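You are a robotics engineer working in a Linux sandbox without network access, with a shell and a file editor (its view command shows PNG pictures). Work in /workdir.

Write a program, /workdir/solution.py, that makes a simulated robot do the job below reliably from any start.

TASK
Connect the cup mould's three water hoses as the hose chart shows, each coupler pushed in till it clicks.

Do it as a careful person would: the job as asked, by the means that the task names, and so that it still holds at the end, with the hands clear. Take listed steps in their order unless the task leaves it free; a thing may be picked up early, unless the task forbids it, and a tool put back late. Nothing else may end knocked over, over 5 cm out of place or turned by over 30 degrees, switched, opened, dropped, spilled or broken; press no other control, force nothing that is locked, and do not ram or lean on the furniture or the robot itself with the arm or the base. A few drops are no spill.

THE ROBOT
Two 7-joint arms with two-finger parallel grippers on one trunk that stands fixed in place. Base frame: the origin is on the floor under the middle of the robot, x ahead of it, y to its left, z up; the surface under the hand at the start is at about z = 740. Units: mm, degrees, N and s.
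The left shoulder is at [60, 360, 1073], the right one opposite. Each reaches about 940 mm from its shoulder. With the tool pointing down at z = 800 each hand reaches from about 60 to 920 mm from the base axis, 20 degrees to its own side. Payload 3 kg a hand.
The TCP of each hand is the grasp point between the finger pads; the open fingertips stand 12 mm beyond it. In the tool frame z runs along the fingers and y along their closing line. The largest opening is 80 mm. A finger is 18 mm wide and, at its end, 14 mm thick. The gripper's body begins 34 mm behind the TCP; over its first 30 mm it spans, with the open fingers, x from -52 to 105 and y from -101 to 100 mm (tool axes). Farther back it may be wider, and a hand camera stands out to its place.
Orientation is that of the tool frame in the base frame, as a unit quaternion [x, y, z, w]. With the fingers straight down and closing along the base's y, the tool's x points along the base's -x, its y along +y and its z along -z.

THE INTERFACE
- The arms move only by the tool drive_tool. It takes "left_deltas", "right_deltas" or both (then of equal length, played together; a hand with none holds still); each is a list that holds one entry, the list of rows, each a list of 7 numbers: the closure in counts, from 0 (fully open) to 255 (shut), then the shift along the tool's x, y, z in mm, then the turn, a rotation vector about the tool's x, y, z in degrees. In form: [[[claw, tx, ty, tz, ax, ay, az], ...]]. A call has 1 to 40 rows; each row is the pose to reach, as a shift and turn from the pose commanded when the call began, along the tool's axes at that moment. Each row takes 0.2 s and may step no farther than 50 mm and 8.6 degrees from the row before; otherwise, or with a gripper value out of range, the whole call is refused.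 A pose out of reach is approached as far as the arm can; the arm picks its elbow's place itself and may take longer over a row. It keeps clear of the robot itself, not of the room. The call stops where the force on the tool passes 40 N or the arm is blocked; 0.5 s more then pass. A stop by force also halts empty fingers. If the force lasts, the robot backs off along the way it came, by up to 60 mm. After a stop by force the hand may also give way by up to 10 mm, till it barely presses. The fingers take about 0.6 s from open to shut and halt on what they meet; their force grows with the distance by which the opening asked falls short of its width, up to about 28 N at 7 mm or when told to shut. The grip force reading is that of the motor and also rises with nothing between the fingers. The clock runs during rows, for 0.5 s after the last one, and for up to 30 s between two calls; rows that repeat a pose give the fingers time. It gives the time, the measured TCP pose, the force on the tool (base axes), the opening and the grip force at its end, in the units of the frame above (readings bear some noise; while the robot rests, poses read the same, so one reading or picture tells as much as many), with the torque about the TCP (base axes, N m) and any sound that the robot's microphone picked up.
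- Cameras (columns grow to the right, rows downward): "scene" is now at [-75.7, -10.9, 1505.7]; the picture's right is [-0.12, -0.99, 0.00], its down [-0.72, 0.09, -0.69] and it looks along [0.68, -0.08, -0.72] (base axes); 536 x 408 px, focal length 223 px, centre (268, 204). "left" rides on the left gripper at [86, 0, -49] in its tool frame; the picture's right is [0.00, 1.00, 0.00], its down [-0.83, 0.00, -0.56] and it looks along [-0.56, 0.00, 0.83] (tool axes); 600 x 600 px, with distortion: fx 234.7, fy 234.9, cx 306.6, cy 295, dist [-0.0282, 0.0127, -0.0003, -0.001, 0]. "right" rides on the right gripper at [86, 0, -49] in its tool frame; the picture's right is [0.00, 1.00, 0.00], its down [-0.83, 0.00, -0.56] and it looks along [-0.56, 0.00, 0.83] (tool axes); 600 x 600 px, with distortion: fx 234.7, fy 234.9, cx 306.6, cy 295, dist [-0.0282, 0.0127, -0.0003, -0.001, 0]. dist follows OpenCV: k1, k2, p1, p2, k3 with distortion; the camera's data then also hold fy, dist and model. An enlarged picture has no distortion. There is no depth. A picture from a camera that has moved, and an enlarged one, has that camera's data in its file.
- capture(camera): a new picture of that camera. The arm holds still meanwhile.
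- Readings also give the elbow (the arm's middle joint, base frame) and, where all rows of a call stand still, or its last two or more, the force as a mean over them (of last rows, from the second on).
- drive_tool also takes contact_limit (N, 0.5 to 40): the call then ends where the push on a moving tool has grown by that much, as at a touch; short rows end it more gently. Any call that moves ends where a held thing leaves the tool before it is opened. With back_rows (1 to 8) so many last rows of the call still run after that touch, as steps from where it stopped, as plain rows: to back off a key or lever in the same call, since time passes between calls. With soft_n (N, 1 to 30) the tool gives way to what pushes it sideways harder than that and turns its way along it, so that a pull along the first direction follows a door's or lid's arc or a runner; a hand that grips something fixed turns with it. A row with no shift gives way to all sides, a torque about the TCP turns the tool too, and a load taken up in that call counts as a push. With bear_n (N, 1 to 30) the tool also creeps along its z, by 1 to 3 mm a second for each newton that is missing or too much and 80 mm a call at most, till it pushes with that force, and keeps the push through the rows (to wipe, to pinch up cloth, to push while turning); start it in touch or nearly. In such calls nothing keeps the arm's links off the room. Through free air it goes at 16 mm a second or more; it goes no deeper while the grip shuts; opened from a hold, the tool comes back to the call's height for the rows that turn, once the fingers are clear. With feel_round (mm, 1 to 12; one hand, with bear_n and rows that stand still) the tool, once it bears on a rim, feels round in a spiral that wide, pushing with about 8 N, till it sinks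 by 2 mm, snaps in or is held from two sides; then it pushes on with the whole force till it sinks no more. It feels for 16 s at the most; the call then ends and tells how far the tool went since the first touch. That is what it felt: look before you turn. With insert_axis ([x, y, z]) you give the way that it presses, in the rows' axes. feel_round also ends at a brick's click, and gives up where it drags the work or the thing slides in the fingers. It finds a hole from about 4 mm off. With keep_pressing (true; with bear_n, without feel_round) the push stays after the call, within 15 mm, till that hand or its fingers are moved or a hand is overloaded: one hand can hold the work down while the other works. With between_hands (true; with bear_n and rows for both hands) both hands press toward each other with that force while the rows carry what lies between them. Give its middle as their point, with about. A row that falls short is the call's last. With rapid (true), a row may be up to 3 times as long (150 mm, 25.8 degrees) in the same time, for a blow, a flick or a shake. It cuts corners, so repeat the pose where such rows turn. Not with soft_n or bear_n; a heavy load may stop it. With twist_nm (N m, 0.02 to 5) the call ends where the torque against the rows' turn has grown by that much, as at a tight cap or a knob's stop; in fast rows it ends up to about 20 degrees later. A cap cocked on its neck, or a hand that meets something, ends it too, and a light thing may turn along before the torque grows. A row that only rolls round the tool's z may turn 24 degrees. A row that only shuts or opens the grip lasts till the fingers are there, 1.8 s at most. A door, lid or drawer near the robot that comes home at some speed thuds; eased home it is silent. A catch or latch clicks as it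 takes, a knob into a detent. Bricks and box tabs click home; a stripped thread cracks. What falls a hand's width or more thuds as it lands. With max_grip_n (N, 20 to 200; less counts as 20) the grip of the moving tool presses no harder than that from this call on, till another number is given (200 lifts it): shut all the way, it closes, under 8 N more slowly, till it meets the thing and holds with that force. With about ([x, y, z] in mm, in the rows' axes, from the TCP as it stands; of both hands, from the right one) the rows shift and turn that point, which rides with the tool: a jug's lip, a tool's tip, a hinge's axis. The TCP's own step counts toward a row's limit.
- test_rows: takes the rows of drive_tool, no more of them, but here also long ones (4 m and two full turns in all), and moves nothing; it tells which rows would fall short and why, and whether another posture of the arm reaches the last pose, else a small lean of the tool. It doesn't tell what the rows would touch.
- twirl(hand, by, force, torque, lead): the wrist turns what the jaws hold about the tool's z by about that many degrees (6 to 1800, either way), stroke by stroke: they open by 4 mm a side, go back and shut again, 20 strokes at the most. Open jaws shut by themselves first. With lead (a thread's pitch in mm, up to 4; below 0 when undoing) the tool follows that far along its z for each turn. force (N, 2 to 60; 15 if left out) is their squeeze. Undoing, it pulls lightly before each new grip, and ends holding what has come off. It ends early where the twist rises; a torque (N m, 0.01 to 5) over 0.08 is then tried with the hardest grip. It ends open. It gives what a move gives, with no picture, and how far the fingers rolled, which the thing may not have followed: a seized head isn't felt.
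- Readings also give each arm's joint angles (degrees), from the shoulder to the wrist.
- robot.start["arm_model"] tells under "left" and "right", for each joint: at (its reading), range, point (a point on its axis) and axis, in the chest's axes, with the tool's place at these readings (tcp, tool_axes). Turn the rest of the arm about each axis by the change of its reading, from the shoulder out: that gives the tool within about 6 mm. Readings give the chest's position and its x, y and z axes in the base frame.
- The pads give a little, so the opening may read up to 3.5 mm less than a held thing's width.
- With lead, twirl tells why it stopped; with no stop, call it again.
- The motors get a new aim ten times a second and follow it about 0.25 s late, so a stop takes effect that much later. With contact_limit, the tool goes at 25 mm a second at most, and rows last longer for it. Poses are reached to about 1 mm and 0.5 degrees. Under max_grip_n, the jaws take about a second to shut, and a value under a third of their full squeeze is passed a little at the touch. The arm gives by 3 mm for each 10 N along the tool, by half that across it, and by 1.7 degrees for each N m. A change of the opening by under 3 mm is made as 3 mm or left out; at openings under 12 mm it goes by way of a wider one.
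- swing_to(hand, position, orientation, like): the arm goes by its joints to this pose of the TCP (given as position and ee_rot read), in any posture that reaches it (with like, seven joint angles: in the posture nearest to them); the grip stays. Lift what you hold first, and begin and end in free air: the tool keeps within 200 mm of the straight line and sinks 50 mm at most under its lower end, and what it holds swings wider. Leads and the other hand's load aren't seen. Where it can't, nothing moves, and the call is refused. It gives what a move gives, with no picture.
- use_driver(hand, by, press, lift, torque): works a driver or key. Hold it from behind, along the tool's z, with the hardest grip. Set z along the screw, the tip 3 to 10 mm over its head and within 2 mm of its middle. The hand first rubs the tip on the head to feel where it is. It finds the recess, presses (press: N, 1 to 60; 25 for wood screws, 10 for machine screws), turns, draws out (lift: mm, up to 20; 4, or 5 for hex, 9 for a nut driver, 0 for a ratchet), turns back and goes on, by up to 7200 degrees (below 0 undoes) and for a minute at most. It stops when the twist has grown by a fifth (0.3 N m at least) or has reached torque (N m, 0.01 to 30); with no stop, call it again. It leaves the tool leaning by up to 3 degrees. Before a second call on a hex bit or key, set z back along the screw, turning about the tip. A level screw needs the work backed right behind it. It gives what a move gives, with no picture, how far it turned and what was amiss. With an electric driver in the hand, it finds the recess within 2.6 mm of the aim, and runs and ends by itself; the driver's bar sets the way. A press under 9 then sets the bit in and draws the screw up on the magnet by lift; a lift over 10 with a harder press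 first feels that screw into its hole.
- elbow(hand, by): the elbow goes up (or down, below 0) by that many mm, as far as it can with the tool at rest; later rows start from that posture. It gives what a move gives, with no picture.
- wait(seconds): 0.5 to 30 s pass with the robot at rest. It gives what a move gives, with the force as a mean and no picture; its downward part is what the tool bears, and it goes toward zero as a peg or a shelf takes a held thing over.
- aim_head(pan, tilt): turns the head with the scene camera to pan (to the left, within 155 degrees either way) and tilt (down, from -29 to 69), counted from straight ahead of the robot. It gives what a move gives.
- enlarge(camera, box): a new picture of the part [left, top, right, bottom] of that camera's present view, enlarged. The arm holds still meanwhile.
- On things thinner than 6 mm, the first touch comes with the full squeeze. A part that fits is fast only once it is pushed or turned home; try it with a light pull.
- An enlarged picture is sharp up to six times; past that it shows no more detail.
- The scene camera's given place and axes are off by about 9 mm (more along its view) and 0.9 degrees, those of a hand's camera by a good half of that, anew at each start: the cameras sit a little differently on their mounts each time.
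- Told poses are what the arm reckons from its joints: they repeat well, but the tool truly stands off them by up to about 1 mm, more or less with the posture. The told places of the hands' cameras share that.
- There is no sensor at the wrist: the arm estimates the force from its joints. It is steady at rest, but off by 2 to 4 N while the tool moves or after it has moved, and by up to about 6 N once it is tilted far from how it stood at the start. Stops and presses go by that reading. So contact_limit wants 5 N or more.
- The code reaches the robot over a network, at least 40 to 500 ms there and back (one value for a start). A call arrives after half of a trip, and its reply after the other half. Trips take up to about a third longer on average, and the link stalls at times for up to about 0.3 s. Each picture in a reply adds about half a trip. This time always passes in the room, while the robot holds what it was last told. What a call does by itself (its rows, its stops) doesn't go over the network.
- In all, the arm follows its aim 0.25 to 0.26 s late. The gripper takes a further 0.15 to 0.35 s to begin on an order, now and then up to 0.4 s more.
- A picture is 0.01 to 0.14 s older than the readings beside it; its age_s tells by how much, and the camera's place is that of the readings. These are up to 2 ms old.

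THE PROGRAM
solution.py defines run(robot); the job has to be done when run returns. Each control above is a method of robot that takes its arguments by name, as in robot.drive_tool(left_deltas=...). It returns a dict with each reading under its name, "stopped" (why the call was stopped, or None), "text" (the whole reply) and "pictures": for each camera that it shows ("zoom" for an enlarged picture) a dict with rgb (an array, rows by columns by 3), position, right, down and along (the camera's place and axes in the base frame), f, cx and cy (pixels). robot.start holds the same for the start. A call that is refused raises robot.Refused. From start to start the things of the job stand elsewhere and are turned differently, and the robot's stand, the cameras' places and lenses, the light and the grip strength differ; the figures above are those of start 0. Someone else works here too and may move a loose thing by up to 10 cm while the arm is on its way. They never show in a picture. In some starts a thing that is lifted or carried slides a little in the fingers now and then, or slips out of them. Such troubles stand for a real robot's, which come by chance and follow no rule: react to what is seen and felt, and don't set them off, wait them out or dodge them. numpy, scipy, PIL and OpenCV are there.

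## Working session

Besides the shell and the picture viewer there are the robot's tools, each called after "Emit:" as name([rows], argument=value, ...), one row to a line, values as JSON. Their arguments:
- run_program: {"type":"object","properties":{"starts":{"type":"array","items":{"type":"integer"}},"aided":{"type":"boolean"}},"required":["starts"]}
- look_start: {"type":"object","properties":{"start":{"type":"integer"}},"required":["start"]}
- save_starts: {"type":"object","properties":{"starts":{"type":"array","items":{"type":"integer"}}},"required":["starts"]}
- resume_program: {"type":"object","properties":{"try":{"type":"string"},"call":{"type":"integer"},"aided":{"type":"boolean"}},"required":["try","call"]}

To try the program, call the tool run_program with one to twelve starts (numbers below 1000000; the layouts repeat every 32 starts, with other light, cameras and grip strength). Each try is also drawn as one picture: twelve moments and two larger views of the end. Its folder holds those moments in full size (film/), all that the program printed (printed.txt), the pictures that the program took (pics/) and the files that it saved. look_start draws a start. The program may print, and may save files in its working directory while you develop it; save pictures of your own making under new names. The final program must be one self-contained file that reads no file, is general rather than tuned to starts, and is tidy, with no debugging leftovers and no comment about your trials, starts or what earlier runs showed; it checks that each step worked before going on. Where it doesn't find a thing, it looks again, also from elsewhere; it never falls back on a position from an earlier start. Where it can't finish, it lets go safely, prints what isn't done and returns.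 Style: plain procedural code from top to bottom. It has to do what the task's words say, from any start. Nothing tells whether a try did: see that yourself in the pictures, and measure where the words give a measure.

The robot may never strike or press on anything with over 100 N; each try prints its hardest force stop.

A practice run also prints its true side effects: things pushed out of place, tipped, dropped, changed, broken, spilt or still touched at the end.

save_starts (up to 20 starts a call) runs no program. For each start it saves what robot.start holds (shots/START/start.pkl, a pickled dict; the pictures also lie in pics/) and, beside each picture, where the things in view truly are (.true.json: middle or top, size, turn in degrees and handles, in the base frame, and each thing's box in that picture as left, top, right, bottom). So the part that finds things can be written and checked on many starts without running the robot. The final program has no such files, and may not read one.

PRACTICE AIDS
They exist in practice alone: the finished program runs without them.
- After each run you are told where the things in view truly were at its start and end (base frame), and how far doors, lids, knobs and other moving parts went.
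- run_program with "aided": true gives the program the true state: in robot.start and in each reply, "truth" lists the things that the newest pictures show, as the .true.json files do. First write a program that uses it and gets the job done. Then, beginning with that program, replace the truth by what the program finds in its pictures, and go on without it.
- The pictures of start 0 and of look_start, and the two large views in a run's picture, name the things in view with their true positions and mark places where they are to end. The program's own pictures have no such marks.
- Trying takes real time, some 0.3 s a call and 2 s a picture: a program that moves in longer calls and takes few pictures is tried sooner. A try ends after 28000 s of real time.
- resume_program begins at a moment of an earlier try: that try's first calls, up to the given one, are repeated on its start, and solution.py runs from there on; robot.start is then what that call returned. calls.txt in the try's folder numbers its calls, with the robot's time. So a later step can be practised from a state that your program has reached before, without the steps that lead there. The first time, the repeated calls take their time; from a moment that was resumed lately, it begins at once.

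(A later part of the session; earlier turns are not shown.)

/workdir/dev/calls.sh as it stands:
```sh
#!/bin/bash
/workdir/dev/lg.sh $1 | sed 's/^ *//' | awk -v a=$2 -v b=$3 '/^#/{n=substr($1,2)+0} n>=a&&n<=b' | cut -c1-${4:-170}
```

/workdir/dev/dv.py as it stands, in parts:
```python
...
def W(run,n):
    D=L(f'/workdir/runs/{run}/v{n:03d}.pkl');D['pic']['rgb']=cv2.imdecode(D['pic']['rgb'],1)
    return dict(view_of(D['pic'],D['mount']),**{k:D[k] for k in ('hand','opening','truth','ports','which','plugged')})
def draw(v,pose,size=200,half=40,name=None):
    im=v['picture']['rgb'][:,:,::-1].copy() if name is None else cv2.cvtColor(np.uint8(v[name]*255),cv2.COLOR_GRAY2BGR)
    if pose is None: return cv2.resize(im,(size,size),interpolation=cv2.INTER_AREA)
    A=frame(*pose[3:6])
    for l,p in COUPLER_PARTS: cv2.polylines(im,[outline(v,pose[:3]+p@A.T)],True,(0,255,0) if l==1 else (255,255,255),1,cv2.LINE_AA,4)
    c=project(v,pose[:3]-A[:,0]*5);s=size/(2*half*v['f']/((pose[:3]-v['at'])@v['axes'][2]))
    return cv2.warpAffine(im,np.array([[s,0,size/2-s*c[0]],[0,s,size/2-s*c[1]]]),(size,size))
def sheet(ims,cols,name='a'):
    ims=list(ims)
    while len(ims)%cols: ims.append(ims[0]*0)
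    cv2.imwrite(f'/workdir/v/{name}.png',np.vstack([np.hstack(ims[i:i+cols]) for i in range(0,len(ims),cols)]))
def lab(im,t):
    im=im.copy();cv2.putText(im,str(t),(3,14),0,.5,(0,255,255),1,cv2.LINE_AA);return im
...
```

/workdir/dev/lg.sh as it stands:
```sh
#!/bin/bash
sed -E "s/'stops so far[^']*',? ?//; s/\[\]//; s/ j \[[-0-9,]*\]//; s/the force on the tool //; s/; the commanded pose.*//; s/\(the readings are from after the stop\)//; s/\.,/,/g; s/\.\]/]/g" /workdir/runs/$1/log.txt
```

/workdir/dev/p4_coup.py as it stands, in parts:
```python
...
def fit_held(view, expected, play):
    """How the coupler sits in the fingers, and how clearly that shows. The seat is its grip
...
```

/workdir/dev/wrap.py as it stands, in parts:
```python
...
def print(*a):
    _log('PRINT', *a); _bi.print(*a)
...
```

Emit:
run_program(starts=[0,1,5,6,8,12,15,17,22,16], aided=true)

```text
start 0: the program ran to its end; ended at 386 s after 206 calls; force stops 0; side effects: none; picture: runs/014_start0/film.png
truly, at the start (base frame, mm): blue hose middle [484.0, 64.0, 746.0]; blue coupler middle [604.0, 106.0, 749.0], turned -7.0 degrees; blue coupler middle [589.0, -9.0, 750.0], turned 176.0 degrees; black hose middle [595.0, 18.0, 745.0]; black coupler middle [710.0, 69.0, 749.0], turned -2.0 degrees; black coupler middle [706.0, -41.0, 749.0], turned -1.0 degrees; red hose middle [544.0, -162.0, 745.0]; red coupler middle [697.0, -145.0, 749.0], turned -22.0 degrees; red coupler middle [619.0, -296.0, 749.0], turned -41.0 degrees; steel dowel middle [640.0, -605.0, 768.0], turned -90.0 degrees; steel dowel middle [696.0, -605.0, 768.0], turned -90.0 degrees; finger pad middle [558.0, -616.0, 755.0], turned -90.0 degrees; dowel block middle [668.0, -605.0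, 751.0], turned -90.0 degrees
truly, at the end (base frame, mm): blue hose middle [655.0, 65.0, 776.0]; blue coupler middle [764.0, 148.0, 790.0], turned -78.0 degrees; blue coupler middle [764.0, -20.0, 790.0], turned 89.0 degrees; black hose middle [653.0, -140.0, 773.0]; black coupler middle [765.0, -80.0, 790.0], turned -88.0 degrees; black coupler middle [764.0, -200.0, 790.0], turned -60.0 degrees; red hose middle [626.0, -100.0, 761.0]; red coupler middle [672.0, -175.0, 750.0], turned -163.0 degrees; red coupler middle [764.0, -140.0, 790.0], turned -110.0 degrees; steel dowel middle [640.0, -605.0, 768.0], turned -90.0 degrees; steel dowel middle [696.0, -605.0, 768.0], turned -90.0 degrees; dowel block middle [668.0, -605.0, 751.0], turned -90.0 degrees; finger pad middle [558.0, -616.0, 755.0], turned -90.0 degrees; gripper finger middle [558.0, -728.0, 780.0], turned 90.0 degrees; riser block middle [598.0, 770.0, 762.0], turned -90.0 degrees; riser block middle [598.0, 845.0, 762.0], turned -90.0 degrees
Not connected: red at RETURN

start 1: the program ran to its end; ended at 575 s after 322 calls; force stops 0; side effects: none; picture: runs/014_start1/film.png
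truly, at the start (base frame, mm): blue hose middle [521.0, 245.0, 745.0]; blue coupler middle [646.0, 263.0, 749.0], turned -17.0 degrees; blue coupler middle [613.0, 159.0, 749.0], turned -19.0 degrees; black hose middle [512.0, 138.0, 748.0]; black coupler middle [617.0, 102.0, 750.0], turned -121.0 degrees; black coupler middle [623.0, 133.0, 749.0], turned -144.0 degrees; red hose middle [499.0, -95.0, 745.0]; red coupler middle [652.0, -92.0, 749.0], turned -33.0 degrees; red coupler middle [561.0, -234.0, 749.0], turned -32.0 degrees
truly, at the end (base frame, mm): blue hose middle [605.0, 64.0, 776.0]; blue coupler middle [714.0, 148.0, 790.0], turned -88.0 degrees; blue coupler middle [714.0, -20.0, 790.0], turned -86.0 degrees; black hose middle [602.0, -139.0, 784.0]; black coupler middle [715.0, -200.0, 790.0], turned 93.0 degrees; black coupler middle [714.0, -80.0, 790.0], turned 93.0 degrees; red hose middle [562.0, 142.0, 764.0]; red coupler middle [714.0, 212.0, 790.0], turned -89.0 degrees; red coupler middle [576.0, -64.0, 750.0], turned 20.0 degrees; steel dowel middle [646.0, -605.0, 768.0], turned -90.0 degrees; steel dowel middle [590.0, -605.0, 768.0], turned -90.0 degrees; dowel block middle [618.0, -605.0, 751.0], turned -90.0 degrees; finger pad middle [508.0, -616.0, 755.0], turned -90.0 degrees; gripper finger middle [508.0, -728.0, 780.0], turned 90.0 degrees; riser block middle [548.0, 770.0, 762.0], turned -90.0 degrees; locating ring middle [703.0, 817.0, 745.0], turned -90.0 degrees
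Not connected: red at 3

start 5: the program ran to its end; ended at 372 s after 181 calls; force stops 0; side effects: none; picture: runs/014_start5/film.png
truly, at the start (base frame, mm): blue hose middle [537.0, 167.0, 745.0]; blue coupler middle [663.0, 159.0, 749.0], turned -29.0 degrees; blue coupler middle [609.0, 63.0, 749.0], turned -31.0 degrees; black hose middle [482.0, -107.0, 745.0]; black coupler middle [587.0, -39.0, 749.0], turned 7.0 degrees; black coupler middle [601.0, -148.0, 749.0], turned 8.0 degrees; red hose middle [568.0, -459.0, 745.0]; red coupler middle [630.0, -318.0, 749.0], turned 38.0 degrees; red coupler middle [722.0, -461.0, 749.0], turned 19.0 degrees
truly, at the end (base frame, mm): blue hose middle [606.0, -36.0, 773.0]; blue coupler middle [714.0, 48.0, 790.0], turned -86.0 degrees; blue coupler middle [714.0, -120.0, 790.0], turned -85.0 degrees; black hose middle [603.0, -240.0, 774.0]; black coupler middle [714.0, -180.0, 790.0], turned -84.0 degrees; black coupler middle [714.0, -300.0, 790.0], turned -82.0 degrees; red hose middle [617.0, -65.0, 781.0]; red coupler middle [714.0, 111.0, 790.0], turned -87.0 degrees; red coupler middle [714.0, -240.0, 790.0], turned -85.0 degrees; riser block middle [548.0, 670.0, 762.0], turned -90.0 degrees; steel dowel middle [646.0, -705.0, 768.0], turned -90.0 degrees; steel dowel middle [590.0, -705.0, 768.0], turned -90.0 degrees; dowel block middle [618.0, -705.0, 751.0], turned -90.0 degrees; locating ring middle [703.0, 717.0, 745.0], turned -90.0 degrees; finger pad middle [508.0, -716.0, 755.0], turned -90.0 degrees; gripper finger middle [508.0, -829.0, 780.0], turned 90.0 degrees
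All three hoses are connected.

start 6: the program ran to its end; ended at 486 s after 290 calls; force stops 0; side effects: none; picture: runs/014_start6/film.png
truly, at the start (base frame, mm): blue hose middle [504.0, 221.0, 745.0]; blue coupler middle [603.0, 299.0, 749.0], turned 13.0 degrees; blue coupler middle [626.0, 191.0, 749.0], turned 10.0 degrees; black hose middle [523.0, -70.0, 747.0]; black coupler middle [627.0, -5.0, 749.0], turned -9.0 degrees; black coupler middle [643.0, -103.0, 749.0], turned -30.0 degrees; red hose middle [535.0, -157.0, 745.0]; red coupler middle [656.0, -62.0, 749.0], turned 7.0 degrees; red coupler middle [670.0, -231.0, 749.0], turned -8.0 degrees
truly, at the end (base frame, mm): blue hose middle [606.0, 114.0, 773.0]; blue coupler middle [714.0, 198.0, 790.0], turned -87.0 degrees; blue coupler middle [714.0, 30.0, 790.0], turned -85.0 degrees; black hose middle [603.0, -90.0, 773.0]; black coupler middle [714.0, -30.0, 790.0], turned -87.0 degrees; black coupler middle [714.0, -150.0, 790.0], turned -16.0 degrees; red hose middle [617.0, 85.0, 781.0]; red coupler middle [714.0, 261.0, 790.0], turned -87.0 degrees; red coupler middle [714.0, -90.0, 790.0], turned 72.0 degrees; steel dowel middle [646.0, -555.0, 768.0], turned -90.0 degrees; steel dowel middle [590.0, -555.0, 768.0], turned -90.0 degrees; dowel block middle [618.0, -555.0, 751.0], turned -90.0 degrees; finger pad middle [508.0, -566.0, 755.0], turned -90.0 degrees; gripper finger middle [508.0, -679.0, 780.0], turned 90.0 degrees; riser block middle [548.0, 820.0, 762.0], turned -90.0 degrees; gripper finger middle [508.0, -861.0, 780.0], turned -90.0 degrees
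All three hoses are connected.

start 8: the program ran to its end; ended at 380 s after 215 calls; force stops 0; side effects: none; picture: runs/014_start8/film.png
truly, at the start (base frame, mm): blue hose middle [547.0, 145.0, 745.0]; blue coupler middle [652.0, 213.0, 749.0], turned 7.0 degrees; blue coupler middle [666.0, 104.0, 749.0], turned 5.0 degrees; black hose middle [554.0, 91.0, 747.0]; black coupler middle [661.0, 157.0, 749.0], turned 24.0 degrees; black coupler middle [671.0, 55.0, 749.0], turned 24.0 degrees; red hose middle [524.0, -69.0, 745.0]; red coupler middle [662.0, -1.0, 749.0], turned -3.0 degrees; red coupler middle [640.0, -170.0, 749.0], turned -9.0 degrees; steel dowel middle [646.0, -505.0, 768.0], turned -90.0 degrees; steel dowel middle [590.0, -505.0, 768.0], turned -90.0 degrees; dowel block middle [618.0, -505.0, 751.0], turned -90.0 degrees; finger pad middle [508.0, -516.0, 755.0], turned -90.0 degrees
truly, at the end (base frame, mm): blue hose middle [606.0, 164.0, 772.0]; blue coupler middle [714.0, 248.0, 790.0], turned -80.0 degrees; blue coupler middle [714.0, 80.0, 790.0], turned 85.0 degrees; black hose middle [603.0, -40.0, 774.0]; black coupler middle [714.0, 20.0, 790.0], turned -87.0 degrees; black coupler middle [714.0, -100.0, 790.0], turned -86.0 degrees; red hose middle [617.0, 135.0, 781.0]; red coupler middle [714.0, 312.0, 790.0], turned -87.0 degrees; red coupler middle [714.0, -39.0, 790.0], turned -90.0 degrees; steel dowel middle [646.0, -505.0, 768.0], turned -90.0 degrees; steel dowel middle [590.0, -505.0, 768.0], turned -90.0 degrees; dowel block middle [618.0, -505.0, 751.0], turned -90.0 degrees; finger pad middle [508.0, -516.0, 755.0], turned -90.0 degrees; gripper finger middle [508.0, -628.0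, 780.0], turned 90.0 degrees; gripper finger middle [508.0, -811.0, 780.0], turned -90.0 degrees; leaflet middle [922.0, -720.0, 873.0], turned -90.0 degrees
All three hoses are connected.

start 12: the program ran to its end; ended at 558 s after 285 calls; force stops 0; side effects: none; picture: runs/014_start12/film.png
truly, at the start (base frame, mm): blue hose middle [411.0, -12.0, 745.0]; blue coupler middle [515.0, 71.0, 749.0], turned 28.0 degrees; blue coupler middle [529.0, -83.0, 757.0], turned -19.0 degrees; black hose middle [469.0, -112.0, 749.0]; black coupler middle [594.0, -107.0, 749.0], turned -95.0 degrees; black coupler middle [557.0, -195.0, 750.0], turned 166.0 degrees; red hose middle [503.0, -209.0, 745.0]; red coupler middle [655.0, -183.0, 749.0], turned -24.0 degrees; red coupler middle [586.0, -338.0, 749.0], turned -24.0 degrees; hose chart middle [937.0, -70.0, 873.0], turned -90.0 degrees
truly, at the end (base frame, mm): blue hose middle [606.0, 15.0, 773.0]; blue coupler middle [714.0, 98.0, 790.0], turned -69.0 degrees; blue coupler middle [714.0, -70.0, 790.0], turned 86.0 degrees; black hose middle [603.0, -189.0, 773.0]; black coupler middle [715.0, -130.0, 790.0], turned 51.0 degrees; black coupler middle [715.0, -250.0, 790.0], turned 89.0 degrees; red hose middle [617.0, -14.0, 781.0]; red coupler middle [714.0, 162.0, 790.0], turned -85.0 degrees; red coupler middle [714.0, -189.0, 790.0], turned 42.0 degrees; steel dowel middle [646.0, -655.0, 768.0], turned -90.0 degrees; steel dowel middle [590.0, -655.0, 768.0], turned -90.0 degrees; dowel block middle [618.0, -655.0, 751.0], turned -90.0 degrees; finger pad middle [508.0, -666.0, 755.0], turned -90.0 degrees; riser block middle [548.0, 720.0, 762.0], turned -90.0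 degrees; locating ring middle [703.0, 767.0, 745.0], turned -90.0 degrees; riser block middle [548.0, 795.0, 762.0], turned -90.0 degrees
All three hoses are connected.

start 15: the program ran to its end; ended at 398 s after 198 calls; force stops 0; side effects: none; picture: runs/014_start15/film.png
truly, at the start (base frame, mm): blue hose middle [450.0, 88.0, 745.0]; blue coupler middle [540.0, 175.0, 749.0], turned 19.0 degrees; blue coupler middle [574.0, 71.0, 749.0], turned 16.0 degrees; black hose middle [518.0, -184.0, 745.0]; black coupler middle [630.0, -128.0, 749.0], turned 0.0 degrees; black coupler middle [632.0, -238.0, 749.0], turned 2.0 degrees; red hose middle [490.0, -245.0, 747.0]; red coupler middle [629.0, -177.0, 749.0], turned 56.0 degrees; red coupler middle [606.0, -346.0, 749.0], turned 31.0 degrees
truly, at the end (base frame, mm): blue hose middle [606.0, 14.0, 773.0]; blue coupler middle [714.0, 98.0, 790.0], turned -89.0 degrees; blue coupler middle [714.0, -70.0, 790.0], turned -83.0 degrees; black hose middle [603.0, -190.0, 774.0]; black coupler middle [715.0, -130.0, 790.0], turned -88.0 degrees; black coupler middle [715.0, -250.0, 790.0], turned -85.0 degrees; red hose middle [617.0, -14.0, 781.0]; red coupler middle [714.0, 162.0, 790.0], turned -83.0 degrees; red coupler middle [715.0, -189.0, 790.0], turned -88.0 degrees; steel dowel middle [646.0, -655.0, 768.0], turned -90.0 degrees; steel dowel middle [590.0, -655.0, 768.0], turned -90.0 degrees; dowel block middle [618.0, -655.0, 751.0], turned -90.0 degrees; finger pad middle [508.0, -666.0, 755.0], turned -90.0 degrees; riser block middle [548.0, 720.0, 762.0], turned -90.0 degrees; locating ring middle [703.0, 767.0, 745.0], turned -90.0 degrees; riser block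 middle [548.0, 795.0, 762.0], turned -90.0 degrees
All three hoses are connected.

start 17: the program ran to its end; ended at 370 s after 211 calls; force stops 0; side effects: none; picture: runs/014_start17/film.png
truly, at the start (base frame, mm): blue hose middle [482.0, 78.0, 745.0]; blue coupler middle [575.0, 156.0, 749.0], turned 12.0 degrees; blue coupler middle [609.0, 56.0, 749.0], turned -15.0 degrees; black hose middle [497.0, 106.0, 754.0]; black coupler middle [630.0, 101.0, 751.0], turned 125.0 degrees; black coupler middle [544.0, -20.0, 750.0], turned 133.0 degrees; red hose middle [529.0, -241.0, 745.0]; red coupler middle [612.0, -111.0, 749.0], turned 29.0 degrees; red coupler middle [681.0, -267.0, 749.0], turned 10.0 degrees; hose chart middle [936.0, 23.0, 873.0], turned -91.0 degrees
truly, at the end (base frame, mm): blue hose middle [606.0, 114.0, 773.0]; blue coupler middle [714.0, 198.0, 790.0], turned -87.0 degrees; blue coupler middle [714.0, 30.0, 790.0], turned -76.0 degrees; black hose middle [603.0, -90.0, 774.0]; black coupler middle [714.0, -30.0, 790.0], turned -88.0 degrees; black coupler middle [714.0, -150.0, 790.0], turned -37.0 degrees; red hose middle [617.0, 85.0, 781.0]; red coupler middle [714.0, 261.0, 790.0], turned -87.0 degrees; red coupler middle [714.0, -90.0, 790.0], turned -82.0 degrees; steel dowel middle [646.0, -555.0, 768.0], turned -90.0 degrees; steel dowel middle [590.0, -555.0, 768.0], turned -90.0 degrees; dowel block middle [618.0, -555.0, 751.0], turned -90.0 degrees; finger pad middle [508.0, -566.0, 755.0], turned -90.0 degrees; gripper finger middle [508.0, -679.0, 780.0], turned 90.0 degrees; riser block middle [548.0, 820.0, 762.0], turned -90.0 degrees; gripper finger middle [508.0, -861.0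, 780.0], turned -90.0 degrees
All three hoses are connected.

start 22: the program ran to its end; ended at 625 s after 415 calls; force stops 0; side effects: none; picture: runs/014_start22/film.png
truly, at the start (base frame, mm): blue hose middle [444.0, 29.0, 745.0]; blue coupler middle [559.0, 80.0, 749.0], turned -2.0 degrees; blue coupler middle [556.0, -30.0, 749.0], turned -3.0 degrees; black hose middle [553.0, -308.0, 749.0]; black coupler middle [502.0, -179.0, 749.0], turned 149.0 degrees; black coupler middle [417.0, -315.0, 749.0], turned -141.0 degrees; red hose middle [525.0, -289.0, 745.0]; red coupler middle [665.0, -224.0, 749.0], turned -30.0 degrees; red coupler middle [638.0, -393.0, 749.0], turned -11.0 degrees; steel dowel middle [590.0, -655.0, 768.0], turned -90.0 degrees
truly, at the end (base frame, mm): blue hose middle [447.0, 30.0, 745.0]; blue coupler middle [559.0, 80.0, 749.0], turned -2.0 degrees; blue coupler middle [561.0, -21.0, 749.0], turned -21.0 degrees; black hose middle [506.0, -118.0, 779.0]; black coupler middle [714.0, -130.0, 790.0], turned 90.0 degrees; black coupler middle [327.0, -105.0, 686.0], turned 89.0 degrees; red hose middle [452.0, -157.0, 746.0]; red coupler middle [508.0, 33.0, 750.0], turned -138.0 degrees; red coupler middle [602.0, -298.0, 749.0], turned -31.0 degrees; steel dowel middle [646.0, -655.0, 768.0], turned -90.0 degrees; steel dowel middle [590.0, -655.0, 768.0], turned -90.0 degrees; dowel block middle [618.0, -655.0, 751.0], turned -90.0 degrees; finger pad middle [508.0, -666.0, 755.0], turned -90.0 degrees; riser block middle [548.0, 720.0, 762.0], turned -90.0 degrees; locating ring middle [703.0, 767.0, 745.0], turned -90.0 degrees; riser block middle [548.0, 795.0, 762.0], turned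 -90.0 degrees
Not connected: black at 4, blue at FLOW, blue at 1, red at RETURN, red at 3

start 16: the program ran to its end; ended at 430 s after 236 calls; force stops 0; side effects: none; picture: runs/014_start16/film.png
truly, at the start (base frame, mm): blue hose middle [501.0, 199.0, 747.0]; blue coupler middle [634.0, 215.0, 749.0], turned -25.0 degrees; blue coupler middle [566.0, 81.0, 750.0], turned 168.0 degrees; black hose middle [554.0, 78.0, 745.0]; black coupler middle [677.0, 105.0, 749.0], turned -16.0 degrees; black coupler middle [652.0, -2.0, 749.0], turned -11.0 degrees; red hose middle [521.0, -197.0, 745.0]; red coupler middle [640.0, -101.0, 749.0], turned 10.0 degrees; red coupler middle [656.0, -270.0, 749.0], turned -9.0 degrees; hose chart middle [942.0, -27.0, 873.0], turned -90.0 degrees; steel dowel middle [646.0, -605.0, 768.0], turned -90.0 degrees; steel dowel middle [590.0, -605.0, 768.0], turned -90.0 degrees; dowel block middle [618.0, -605.0, 751.0], turned -90.0 degrees
truly, at the end (base frame, mm): blue hose middle [606.0, 65.0, 773.0]; blue coupler middle [714.0, 148.0, 790.0], turned -84.0 degrees; blue coupler middle [714.0, -19.0, 790.0], turned 88.0 degrees; black hose middle [603.0, -140.0, 774.0]; black coupler middle [714.0, -80.0, 790.0], turned -89.0 degrees; black coupler middle [715.0, -200.0, 790.0], turned -86.0 degrees; red hose middle [617.0, 35.0, 781.0]; red coupler middle [714.0, 211.0, 790.0], turned -87.0 degrees; red coupler middle [714.0, -139.0, 790.0], turned -90.0 degrees; steel dowel middle [646.0, -605.0, 768.0], turned -90.0 degrees; steel dowel middle [590.0, -605.0, 768.0], turned -90.0 degrees; dowel block middle [618.0, -605.0, 751.0], turned -90.0 degrees; finger pad middle [508.0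, -616.0, 755.0], turned -90.0 degrees; gripper finger middle [508.0, -728.0, 780.0], turned 90.0 degrees; riser block middle [548.0, 770.0, 762.0], turned -90.0 degrees; locating ring middle [703.0, 817.0, 745.0], turned -90.0 degrees
All three hoses are connected.
```

```bash
cd /workdir/dev && python3 sm.py 014
```

```text
== 0 | 30 clear:R | 43 r:4 ok | 63 clear:1 | 76 plug:2 | 89 r:2 ok | 109 l:F ok | 131 r:1 ok | 153 plug:R=None r:3 ok | 173 plug:R !drag | 183 plug:R=None | 186 plug:R=None | 189 plug:R=None | 192 plug:R=None | 195 plug:R=None | 198 plug:R=None | 201 plug:R=None | 204 plug:R=None PRINT Not connected: red at RETURN 206
== 1 | 30 clear:R | 43 plug:4 | 58 r:4 ok | 80 r:2 ok | 100 l:1 ok | 122 l:F ok | 142 plug:R=None r:3 ok | 164 plug:R=None | 167 plug:R !drag | 177 plug:R !drag | 187 plug:R=None | 190 plug:R=None | 193 plug:R | 206 plug:R | 219 plug:R pop#227 | CHECK None | 244 plug:R | 259 l:R ok | 281 plug:3 | 296 plug:3=None | 299 plug:3=None | 302 plug:3=None | 305 plug:3=None | 308 plug:3=None | 311 plug:3=None | 314 plug:3=None | 317 plug:3=None | 320 plug:3=None PRINT Not connected: red at 3 322
== 5 | 30 clear:R | 43 r:4 ok | 63 r:2 ok | 83 r:1 ok | 103 l:F ok | 125 r:R ok | 148 r:3 ok | CHECK DONE 181
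== 6 | 30 clear:R | 43 plug:4 | 56 clear:R !drag | 67 clear:R | 80 plug:4 | 93 clear:R | 106 plug:4 | 119 r:4 ok | 139 r:2 ok | 159 l:1 ok | 181 l:F ok | 201 plug:R | 219 plug:R | 232 l:R ok | 255 r:3 ok | CHECK DONE 290
== 8 | 30 clear:R | 45 r:4 ok | 67 plug:2 | 82 l:2 ok | 102 l:F ok | 122 l:1 ok | 142 plug:R | 157 l:R ok | 180 r:3 ok | CHECK DONE 215
== 12 | 30 l:F ok | 52 plug:1 | 67 clear:2 | 82 plug:1 | 97 r:1 ok | 117 clear:R nohose !drag | 122 clear:R nohose !drag | 127 clear:R nohose !drag | 132 clear:R | 145 plug:2 | 161 plug:4 | 174 r:2 ok | 194 clear:R | 207 r:4 ok | 227 l:R ok | 250 r:3 ok | CHECK DONE 285
== 15 | 30 clear:R | 43 r:4 ok | 63 r:2 ok | 83 r:1 ok | 103 l:F ok | 125 plug:R | 140 l:R ok | 163 r:3 ok | CHECK DONE 198
== 16 | 30 clear:R | 43 r:4 ok | 63 clear:1 | 76 plug:2 | 89 r:2 ok | 109 l:F ok | 131 r:1 ok | 153 plug:R | 166 l:R again again again ok | 201 r:3 ok | CHECK 2.00 DONE 236
== 17 | 30 clear:R | 43 r:4 ok | 63 plug:2 | 76 r:2 ok | 96 l:1 ok | 118 l:F ok | 138 plug:R thud, thud#146 | 153 l:R ok | 176 r:3 ok | CHECK DONE 211
== 22 | 30 clear:R | 52 turn:2? | 74 turn:4? | 96 turn:4? | 118 turn:4? !drag | 137 turn:4? !drag | 156 plug:2 !drag | 175 plug:2 !drag | 194 plug:2=None plug:4?=None clear:R | 216 r:2 ok | 245 turn:4? !drag | 265 turn:4? !drag | 285 turn:4? !drag | 305 turn:4? !drag | 325 plug:4? !drag | 345 plug:4? !drag | 365 plug:4? !drag | 385 plug:4? !drag | 405 plug:4? !drag PRINT Not connected: black at 4, blue at FLOW, blue at 1, red at RETURN, red at 3 415
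```

```bash
cd /workdir/dev && python3 sv.py 014_start0:43,63,76,153,173,183 014_start1:43,142,164,193,206,219,259,281,296 014_start22:52,74,96,118,216
```

```text
(no output)
```

View /workdir/v/a.png

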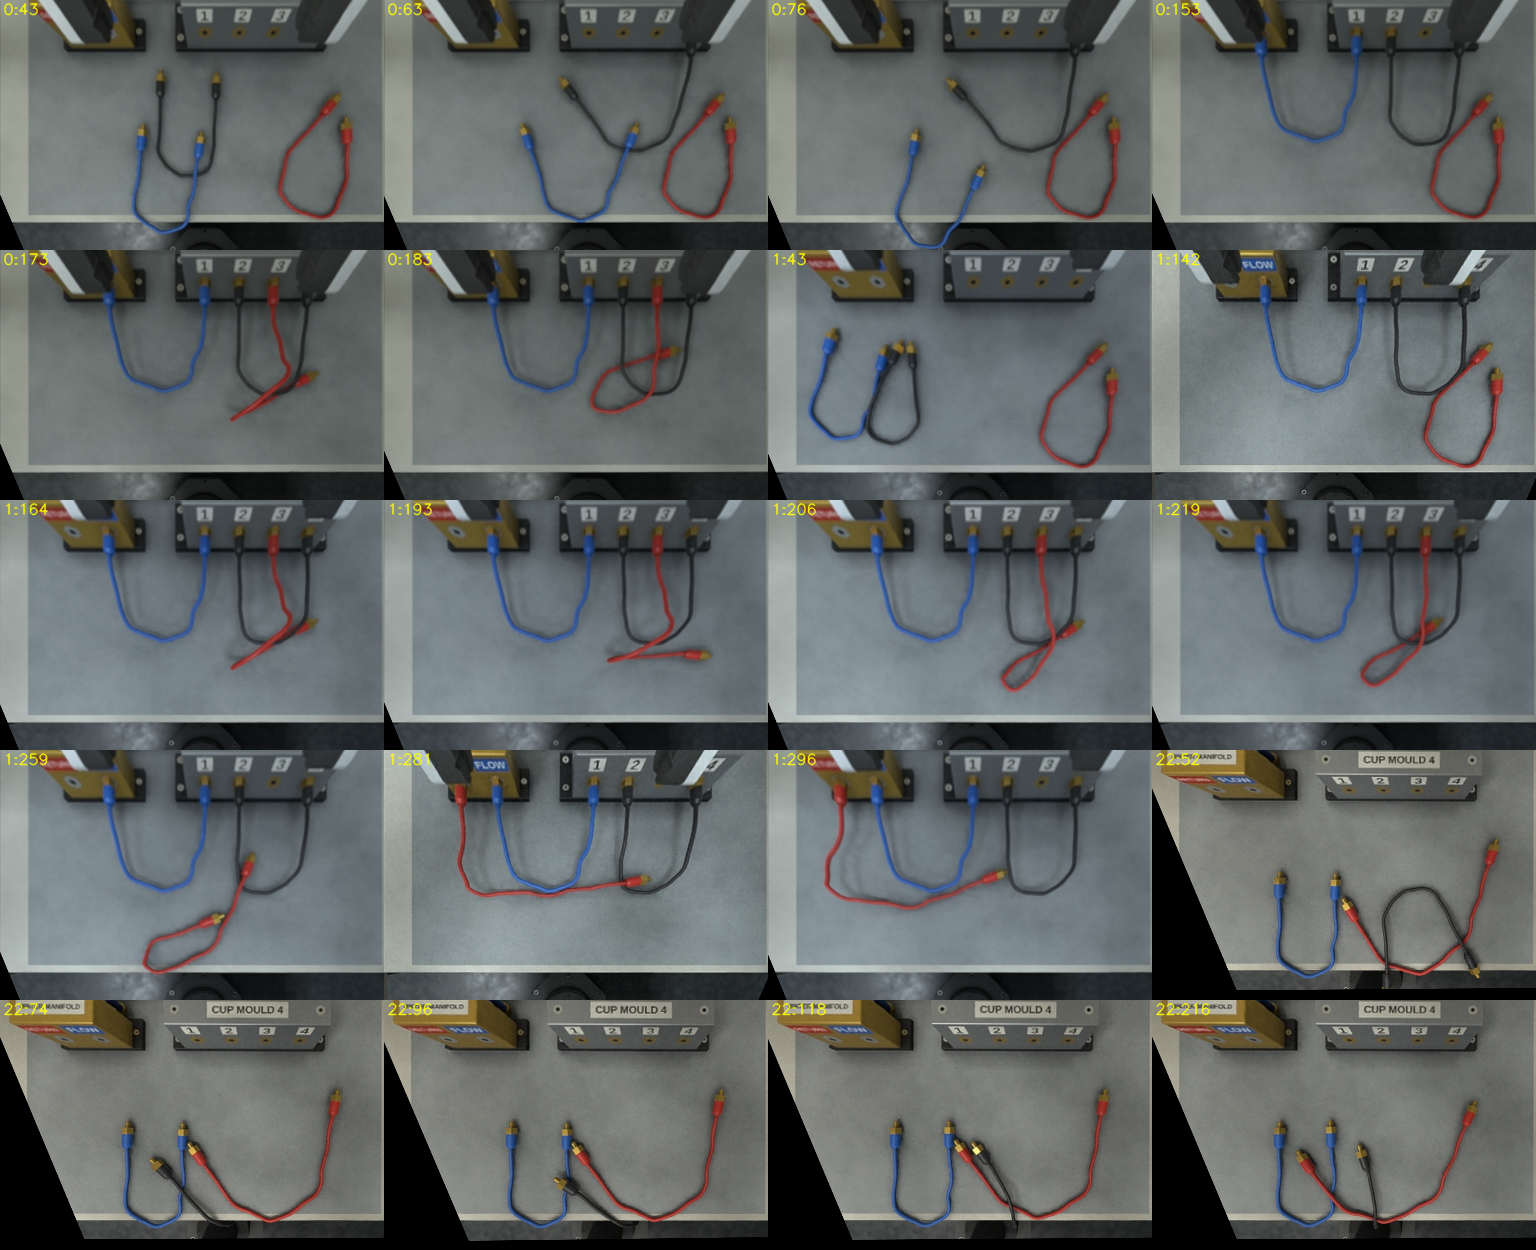

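```bash
cd /workdir/dev && ./calls.sh 014_start22 253 263 200 | grep -v swing; ./calls.sh 014_start22 126 135 200| grep -v swing;  ./calls.sh 014_start16 180 196 150; cat > t11.py <<'EOF'
from dv import *
ims=[]
for run,ns in (('014_start16',[int(n) for n in re.findall(r'fit_held view(\d+)',open('/workdir/runs/014_start16/log.txt').read())][1:10:4]),):
  for n in ns: ims.append(lab(draw(W(run,n),None,300),n))
for f in sorted(glob.glob('/workdir/runs/014_start22/v*.pkl')):
    n=int(f[-7:-4])
    if n in (129,130,256,257): ims.append(lab(draw(W('014_start22',n),None,300),n))
sheet(ims,5)
EOF
python3 t11.py
```

```text
#253 t=393.8 r n=5 c=172 [418.9,-110.3,832.9,-7.3,0.2] F [0.1,0,0.6] op 26.0  
< drag -> False 
< take_step -> False 
> take_step  
> survey  
#254 t=395.1 r n=3 c=0 [419.1,-111.4,930,-7.3,0.3] F [1.6,-0.6,-2] op 79.9  
#257 t=398.7 r n=1 c=0 [537.7,-74.1,1040.1,0,-14.9] F [-2,-1,0.3] op 79.9  
#260 t=402.2 r n=1 c=0 [506.5,-264.1,990.7,-0.1,-14.8] F [-0.1,-0.9,-0.8] op 79.9  
#263 t=405.6 r n=1 c=0 [478,65.9,990.3,-0.1,-15.1] F [0,-1.9,-1.4] op 79.9  
#126 t=205.5 r n=3 c=0 [491.5,-111,930,31.9,0.3] F [-0.6,-0.9,-0.8] op 79.9  
#129 t=208.9 r n=1 c=0 [537.5,-73.9,1040.4,-0.1,-14.9] F [-0.6,0.3,-0.3] op 79.9  
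#132 t=212.4 r n=1 c=0 [507.1,-264.2,989.8,-0.3,-14.8] F [0,0.4,-0.6] op 79.9  
#135 t=215.9 r n=1 c=0 [477.9,65.7,990.1,0,-14.9] F [0.1,-0.9,1.3] op 79.9  
#180 t=328.1 l n=8 c=255 [663.5,213.5,797.6,-0.2,14.2] F [-1.7,-1,-0.2] op 16.5  
= fit_held view181 [-1.6,0.6,-5.8,-14.2] 6 -> ([-1.6,0.7,-5.9,-13.2] 1.56) err [-1.1,1.2,-0.4] tilt 91
#182 t=331.9 l n=5 c=255 [687.1,213.6,798.3,0.4,13.3] F [-1.1,-1.2,-1.3] op 16.5 {'contact_limit': 9} 
#183 t=334.4 l n=18 c=255 [690.8,214,798.7,-0.1,12.9] F [0.2,-1,-0.1] op 16.5 {'contact_limit': 9} ["stopped in row 9 (left hand): changed by as much 
#184 t=336.0 l n=5 c=255 [663.1,213.8,797.9,-0.3,13.6] F [-1.5,-1.2,-1.2] op 16.5  
= fit_held view185 [-1.6,0.7,-5.9,-13.2] 6 -> ([-1.8,0.5,-6.2,-11.2] 1.55) err [-0.7,1.3,-0.2] tilt 92
#186 t=340.3 l n=6 c=255 [687.6,213.5,800.9,-0.1,11.1] F [-2,-1.2,-0.6] op 16.5 {'contact_limit': 9} 
#187 t=342.3 l n=17 c=255 [691,213.5,800.3,-0.3,11.1] F [-1.4,-1.7,-0.2] op 16.5 {'contact_limit': 9} ["stopped in row 7 (left hand): changed by as mu
#188 t=343.9 l n=5 c=255 [663.3,214.5,798.7,-0.1,11.3] F [-0.1,-0.9,-1.6] op 16.5  
= fit_held view189 [-1.8,0.5,-6.2,-11.2] 6 -> ([-2.2,0.4,-6.1,-11.1] 1.57) err [-1.2,0.9,-0.7] tilt 90
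#190 t=347.9 l n=6 c=255 [688,216.2,797.5,-0.3,11.2] F [-1.2,-0.8,-1.2] op 16.5 {'contact_limit': 9} 
#191 t=349.8 l n=17 c=255 [690.8,215.5,798.8,-0.1,11] F [-1.3,-0.7,-2] op 16.5 {'contact_limit': 9} ["stopped in row 6 (left hand): changed by as much
#192 t=351.4 l n=5 c=255 [664.7,213.6,798.7,-0.2,11.1] F [-0.1,-1.3,-0.9] op 16.5  
= fit_held view193 [-2.2,0.4,-6.1,-11.1] 6 -> ([-2,0.7,-6.2,-11.1] 1.57) err [-0.6,1.3,-0.8] tilt 90
#194 t=355.3 l n=5 c=255 [687.5,212,797.7,0,11] F [-1.3,-1.1,-1.8] op 16.5 {'contact_limit': 9} 
#195 t=358.9 l n=18 c=255 [698.9,212.8,796.8,0.4,10.8] F [-2.7,0.3,-2] op 16.5 {'contact_limit': 9} ["stopped in row 14 (left hand): changed by as muc
> push_home   left
#196 t=363.6 l n=30 c=255 [704.1,212.7,796.2,0.3,10.9] F [-0.8,0.1,-2.3] op 16.3 {'contact_limit': 22} ['heard: snap', "stopped in row 21 (left hand):
< push_home -> True 
< plug_in -> True 
```

View /workdir/v/a.png

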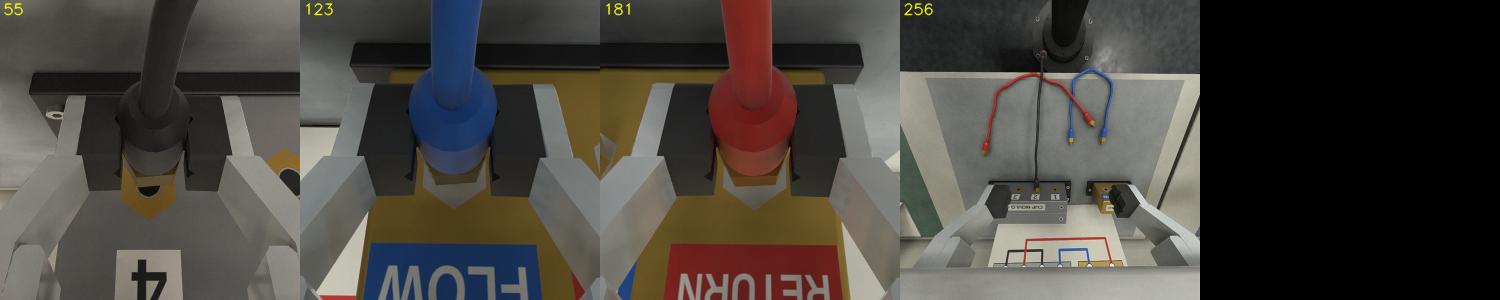

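```bash
cd /workdir/dev && cat > t13.py <<'EOF'
import re,glob,sys,numpy as np
np.set_printoptions(precision=2,suppress=True)
Y={'R':212,'F':148,'1':-20,'2':-80,'3':-140,'4':-200}; R=[]
for f in [f for a in sys.argv[1:] for f in glob.glob(f'/workdir/runs/{a}_*/log.txt')]:
    s=open(f).read()
    P=[{k[0]:np.array(eval(v)) for k,v in re.findall(r'(\w+):(\[.*?\])',m)} for m in re.findall(r'= calibrate .*-> \(\[.*?\] (.*)',s)]
    for m in re.finditer(r'> connect\s+(\w+) \S+>(\w)(.*?)< connect',s,re.S):
        e=re.findall(r'= fit_held.* err (\[.*?\])',m[3])
        if len(e)<2: continue
        e=np.array(eval(e[1]))[1:]; k=m[2]; h=m[1]=='right'
        t=np.array([Y[k]+50*round((P[0][k][1]-Y[k])/50),790])
        R.append([P[h][k][1:3]-t,P[1-h][k][1:3]-t,e])
R=np.array(R); R=R[np.abs(R).max((1,2))<5]; print(len(R))
for name,d in (('own',R[:,0]-R[:,2]),('2:1',(2*R[:,0]+R[:,1])/3-R[:,2]),('avg',(R[:,0]+R[:,1])/2-R[:,2]),('half',R[:,0]/2-R[:,2]),('true',-R[:,2])): print(name,d.mean(0),d.std(0),d.min(0),d.max(0))
EOF
python3 t13.py 012 014; python3 sv.py 014_start6:43,56,67,80,93,106,201,219 014_start12:52,67,82,117,145,161,174,194
```

```text
54
own [ 0.31 -0.54] [0.61 0.63] [-0.9 -1.6] [1.5 1.8]
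2:1 [ 0.25 -0.49] [0.58 0.58] [-0.93 -1.43] [1.3  1.73]
avg [ 0.22 -0.47] [0.64 0.59] [-1.05 -1.35] [1.5 1.7]
half [ 0.09 -0.57] [0.5  0.53] [-0.95 -1.75] [1.5 1.1]
true [-0.13 -0.61] [0.7  0.57] [-1.6 -1.9] [2.1 1.1]
```

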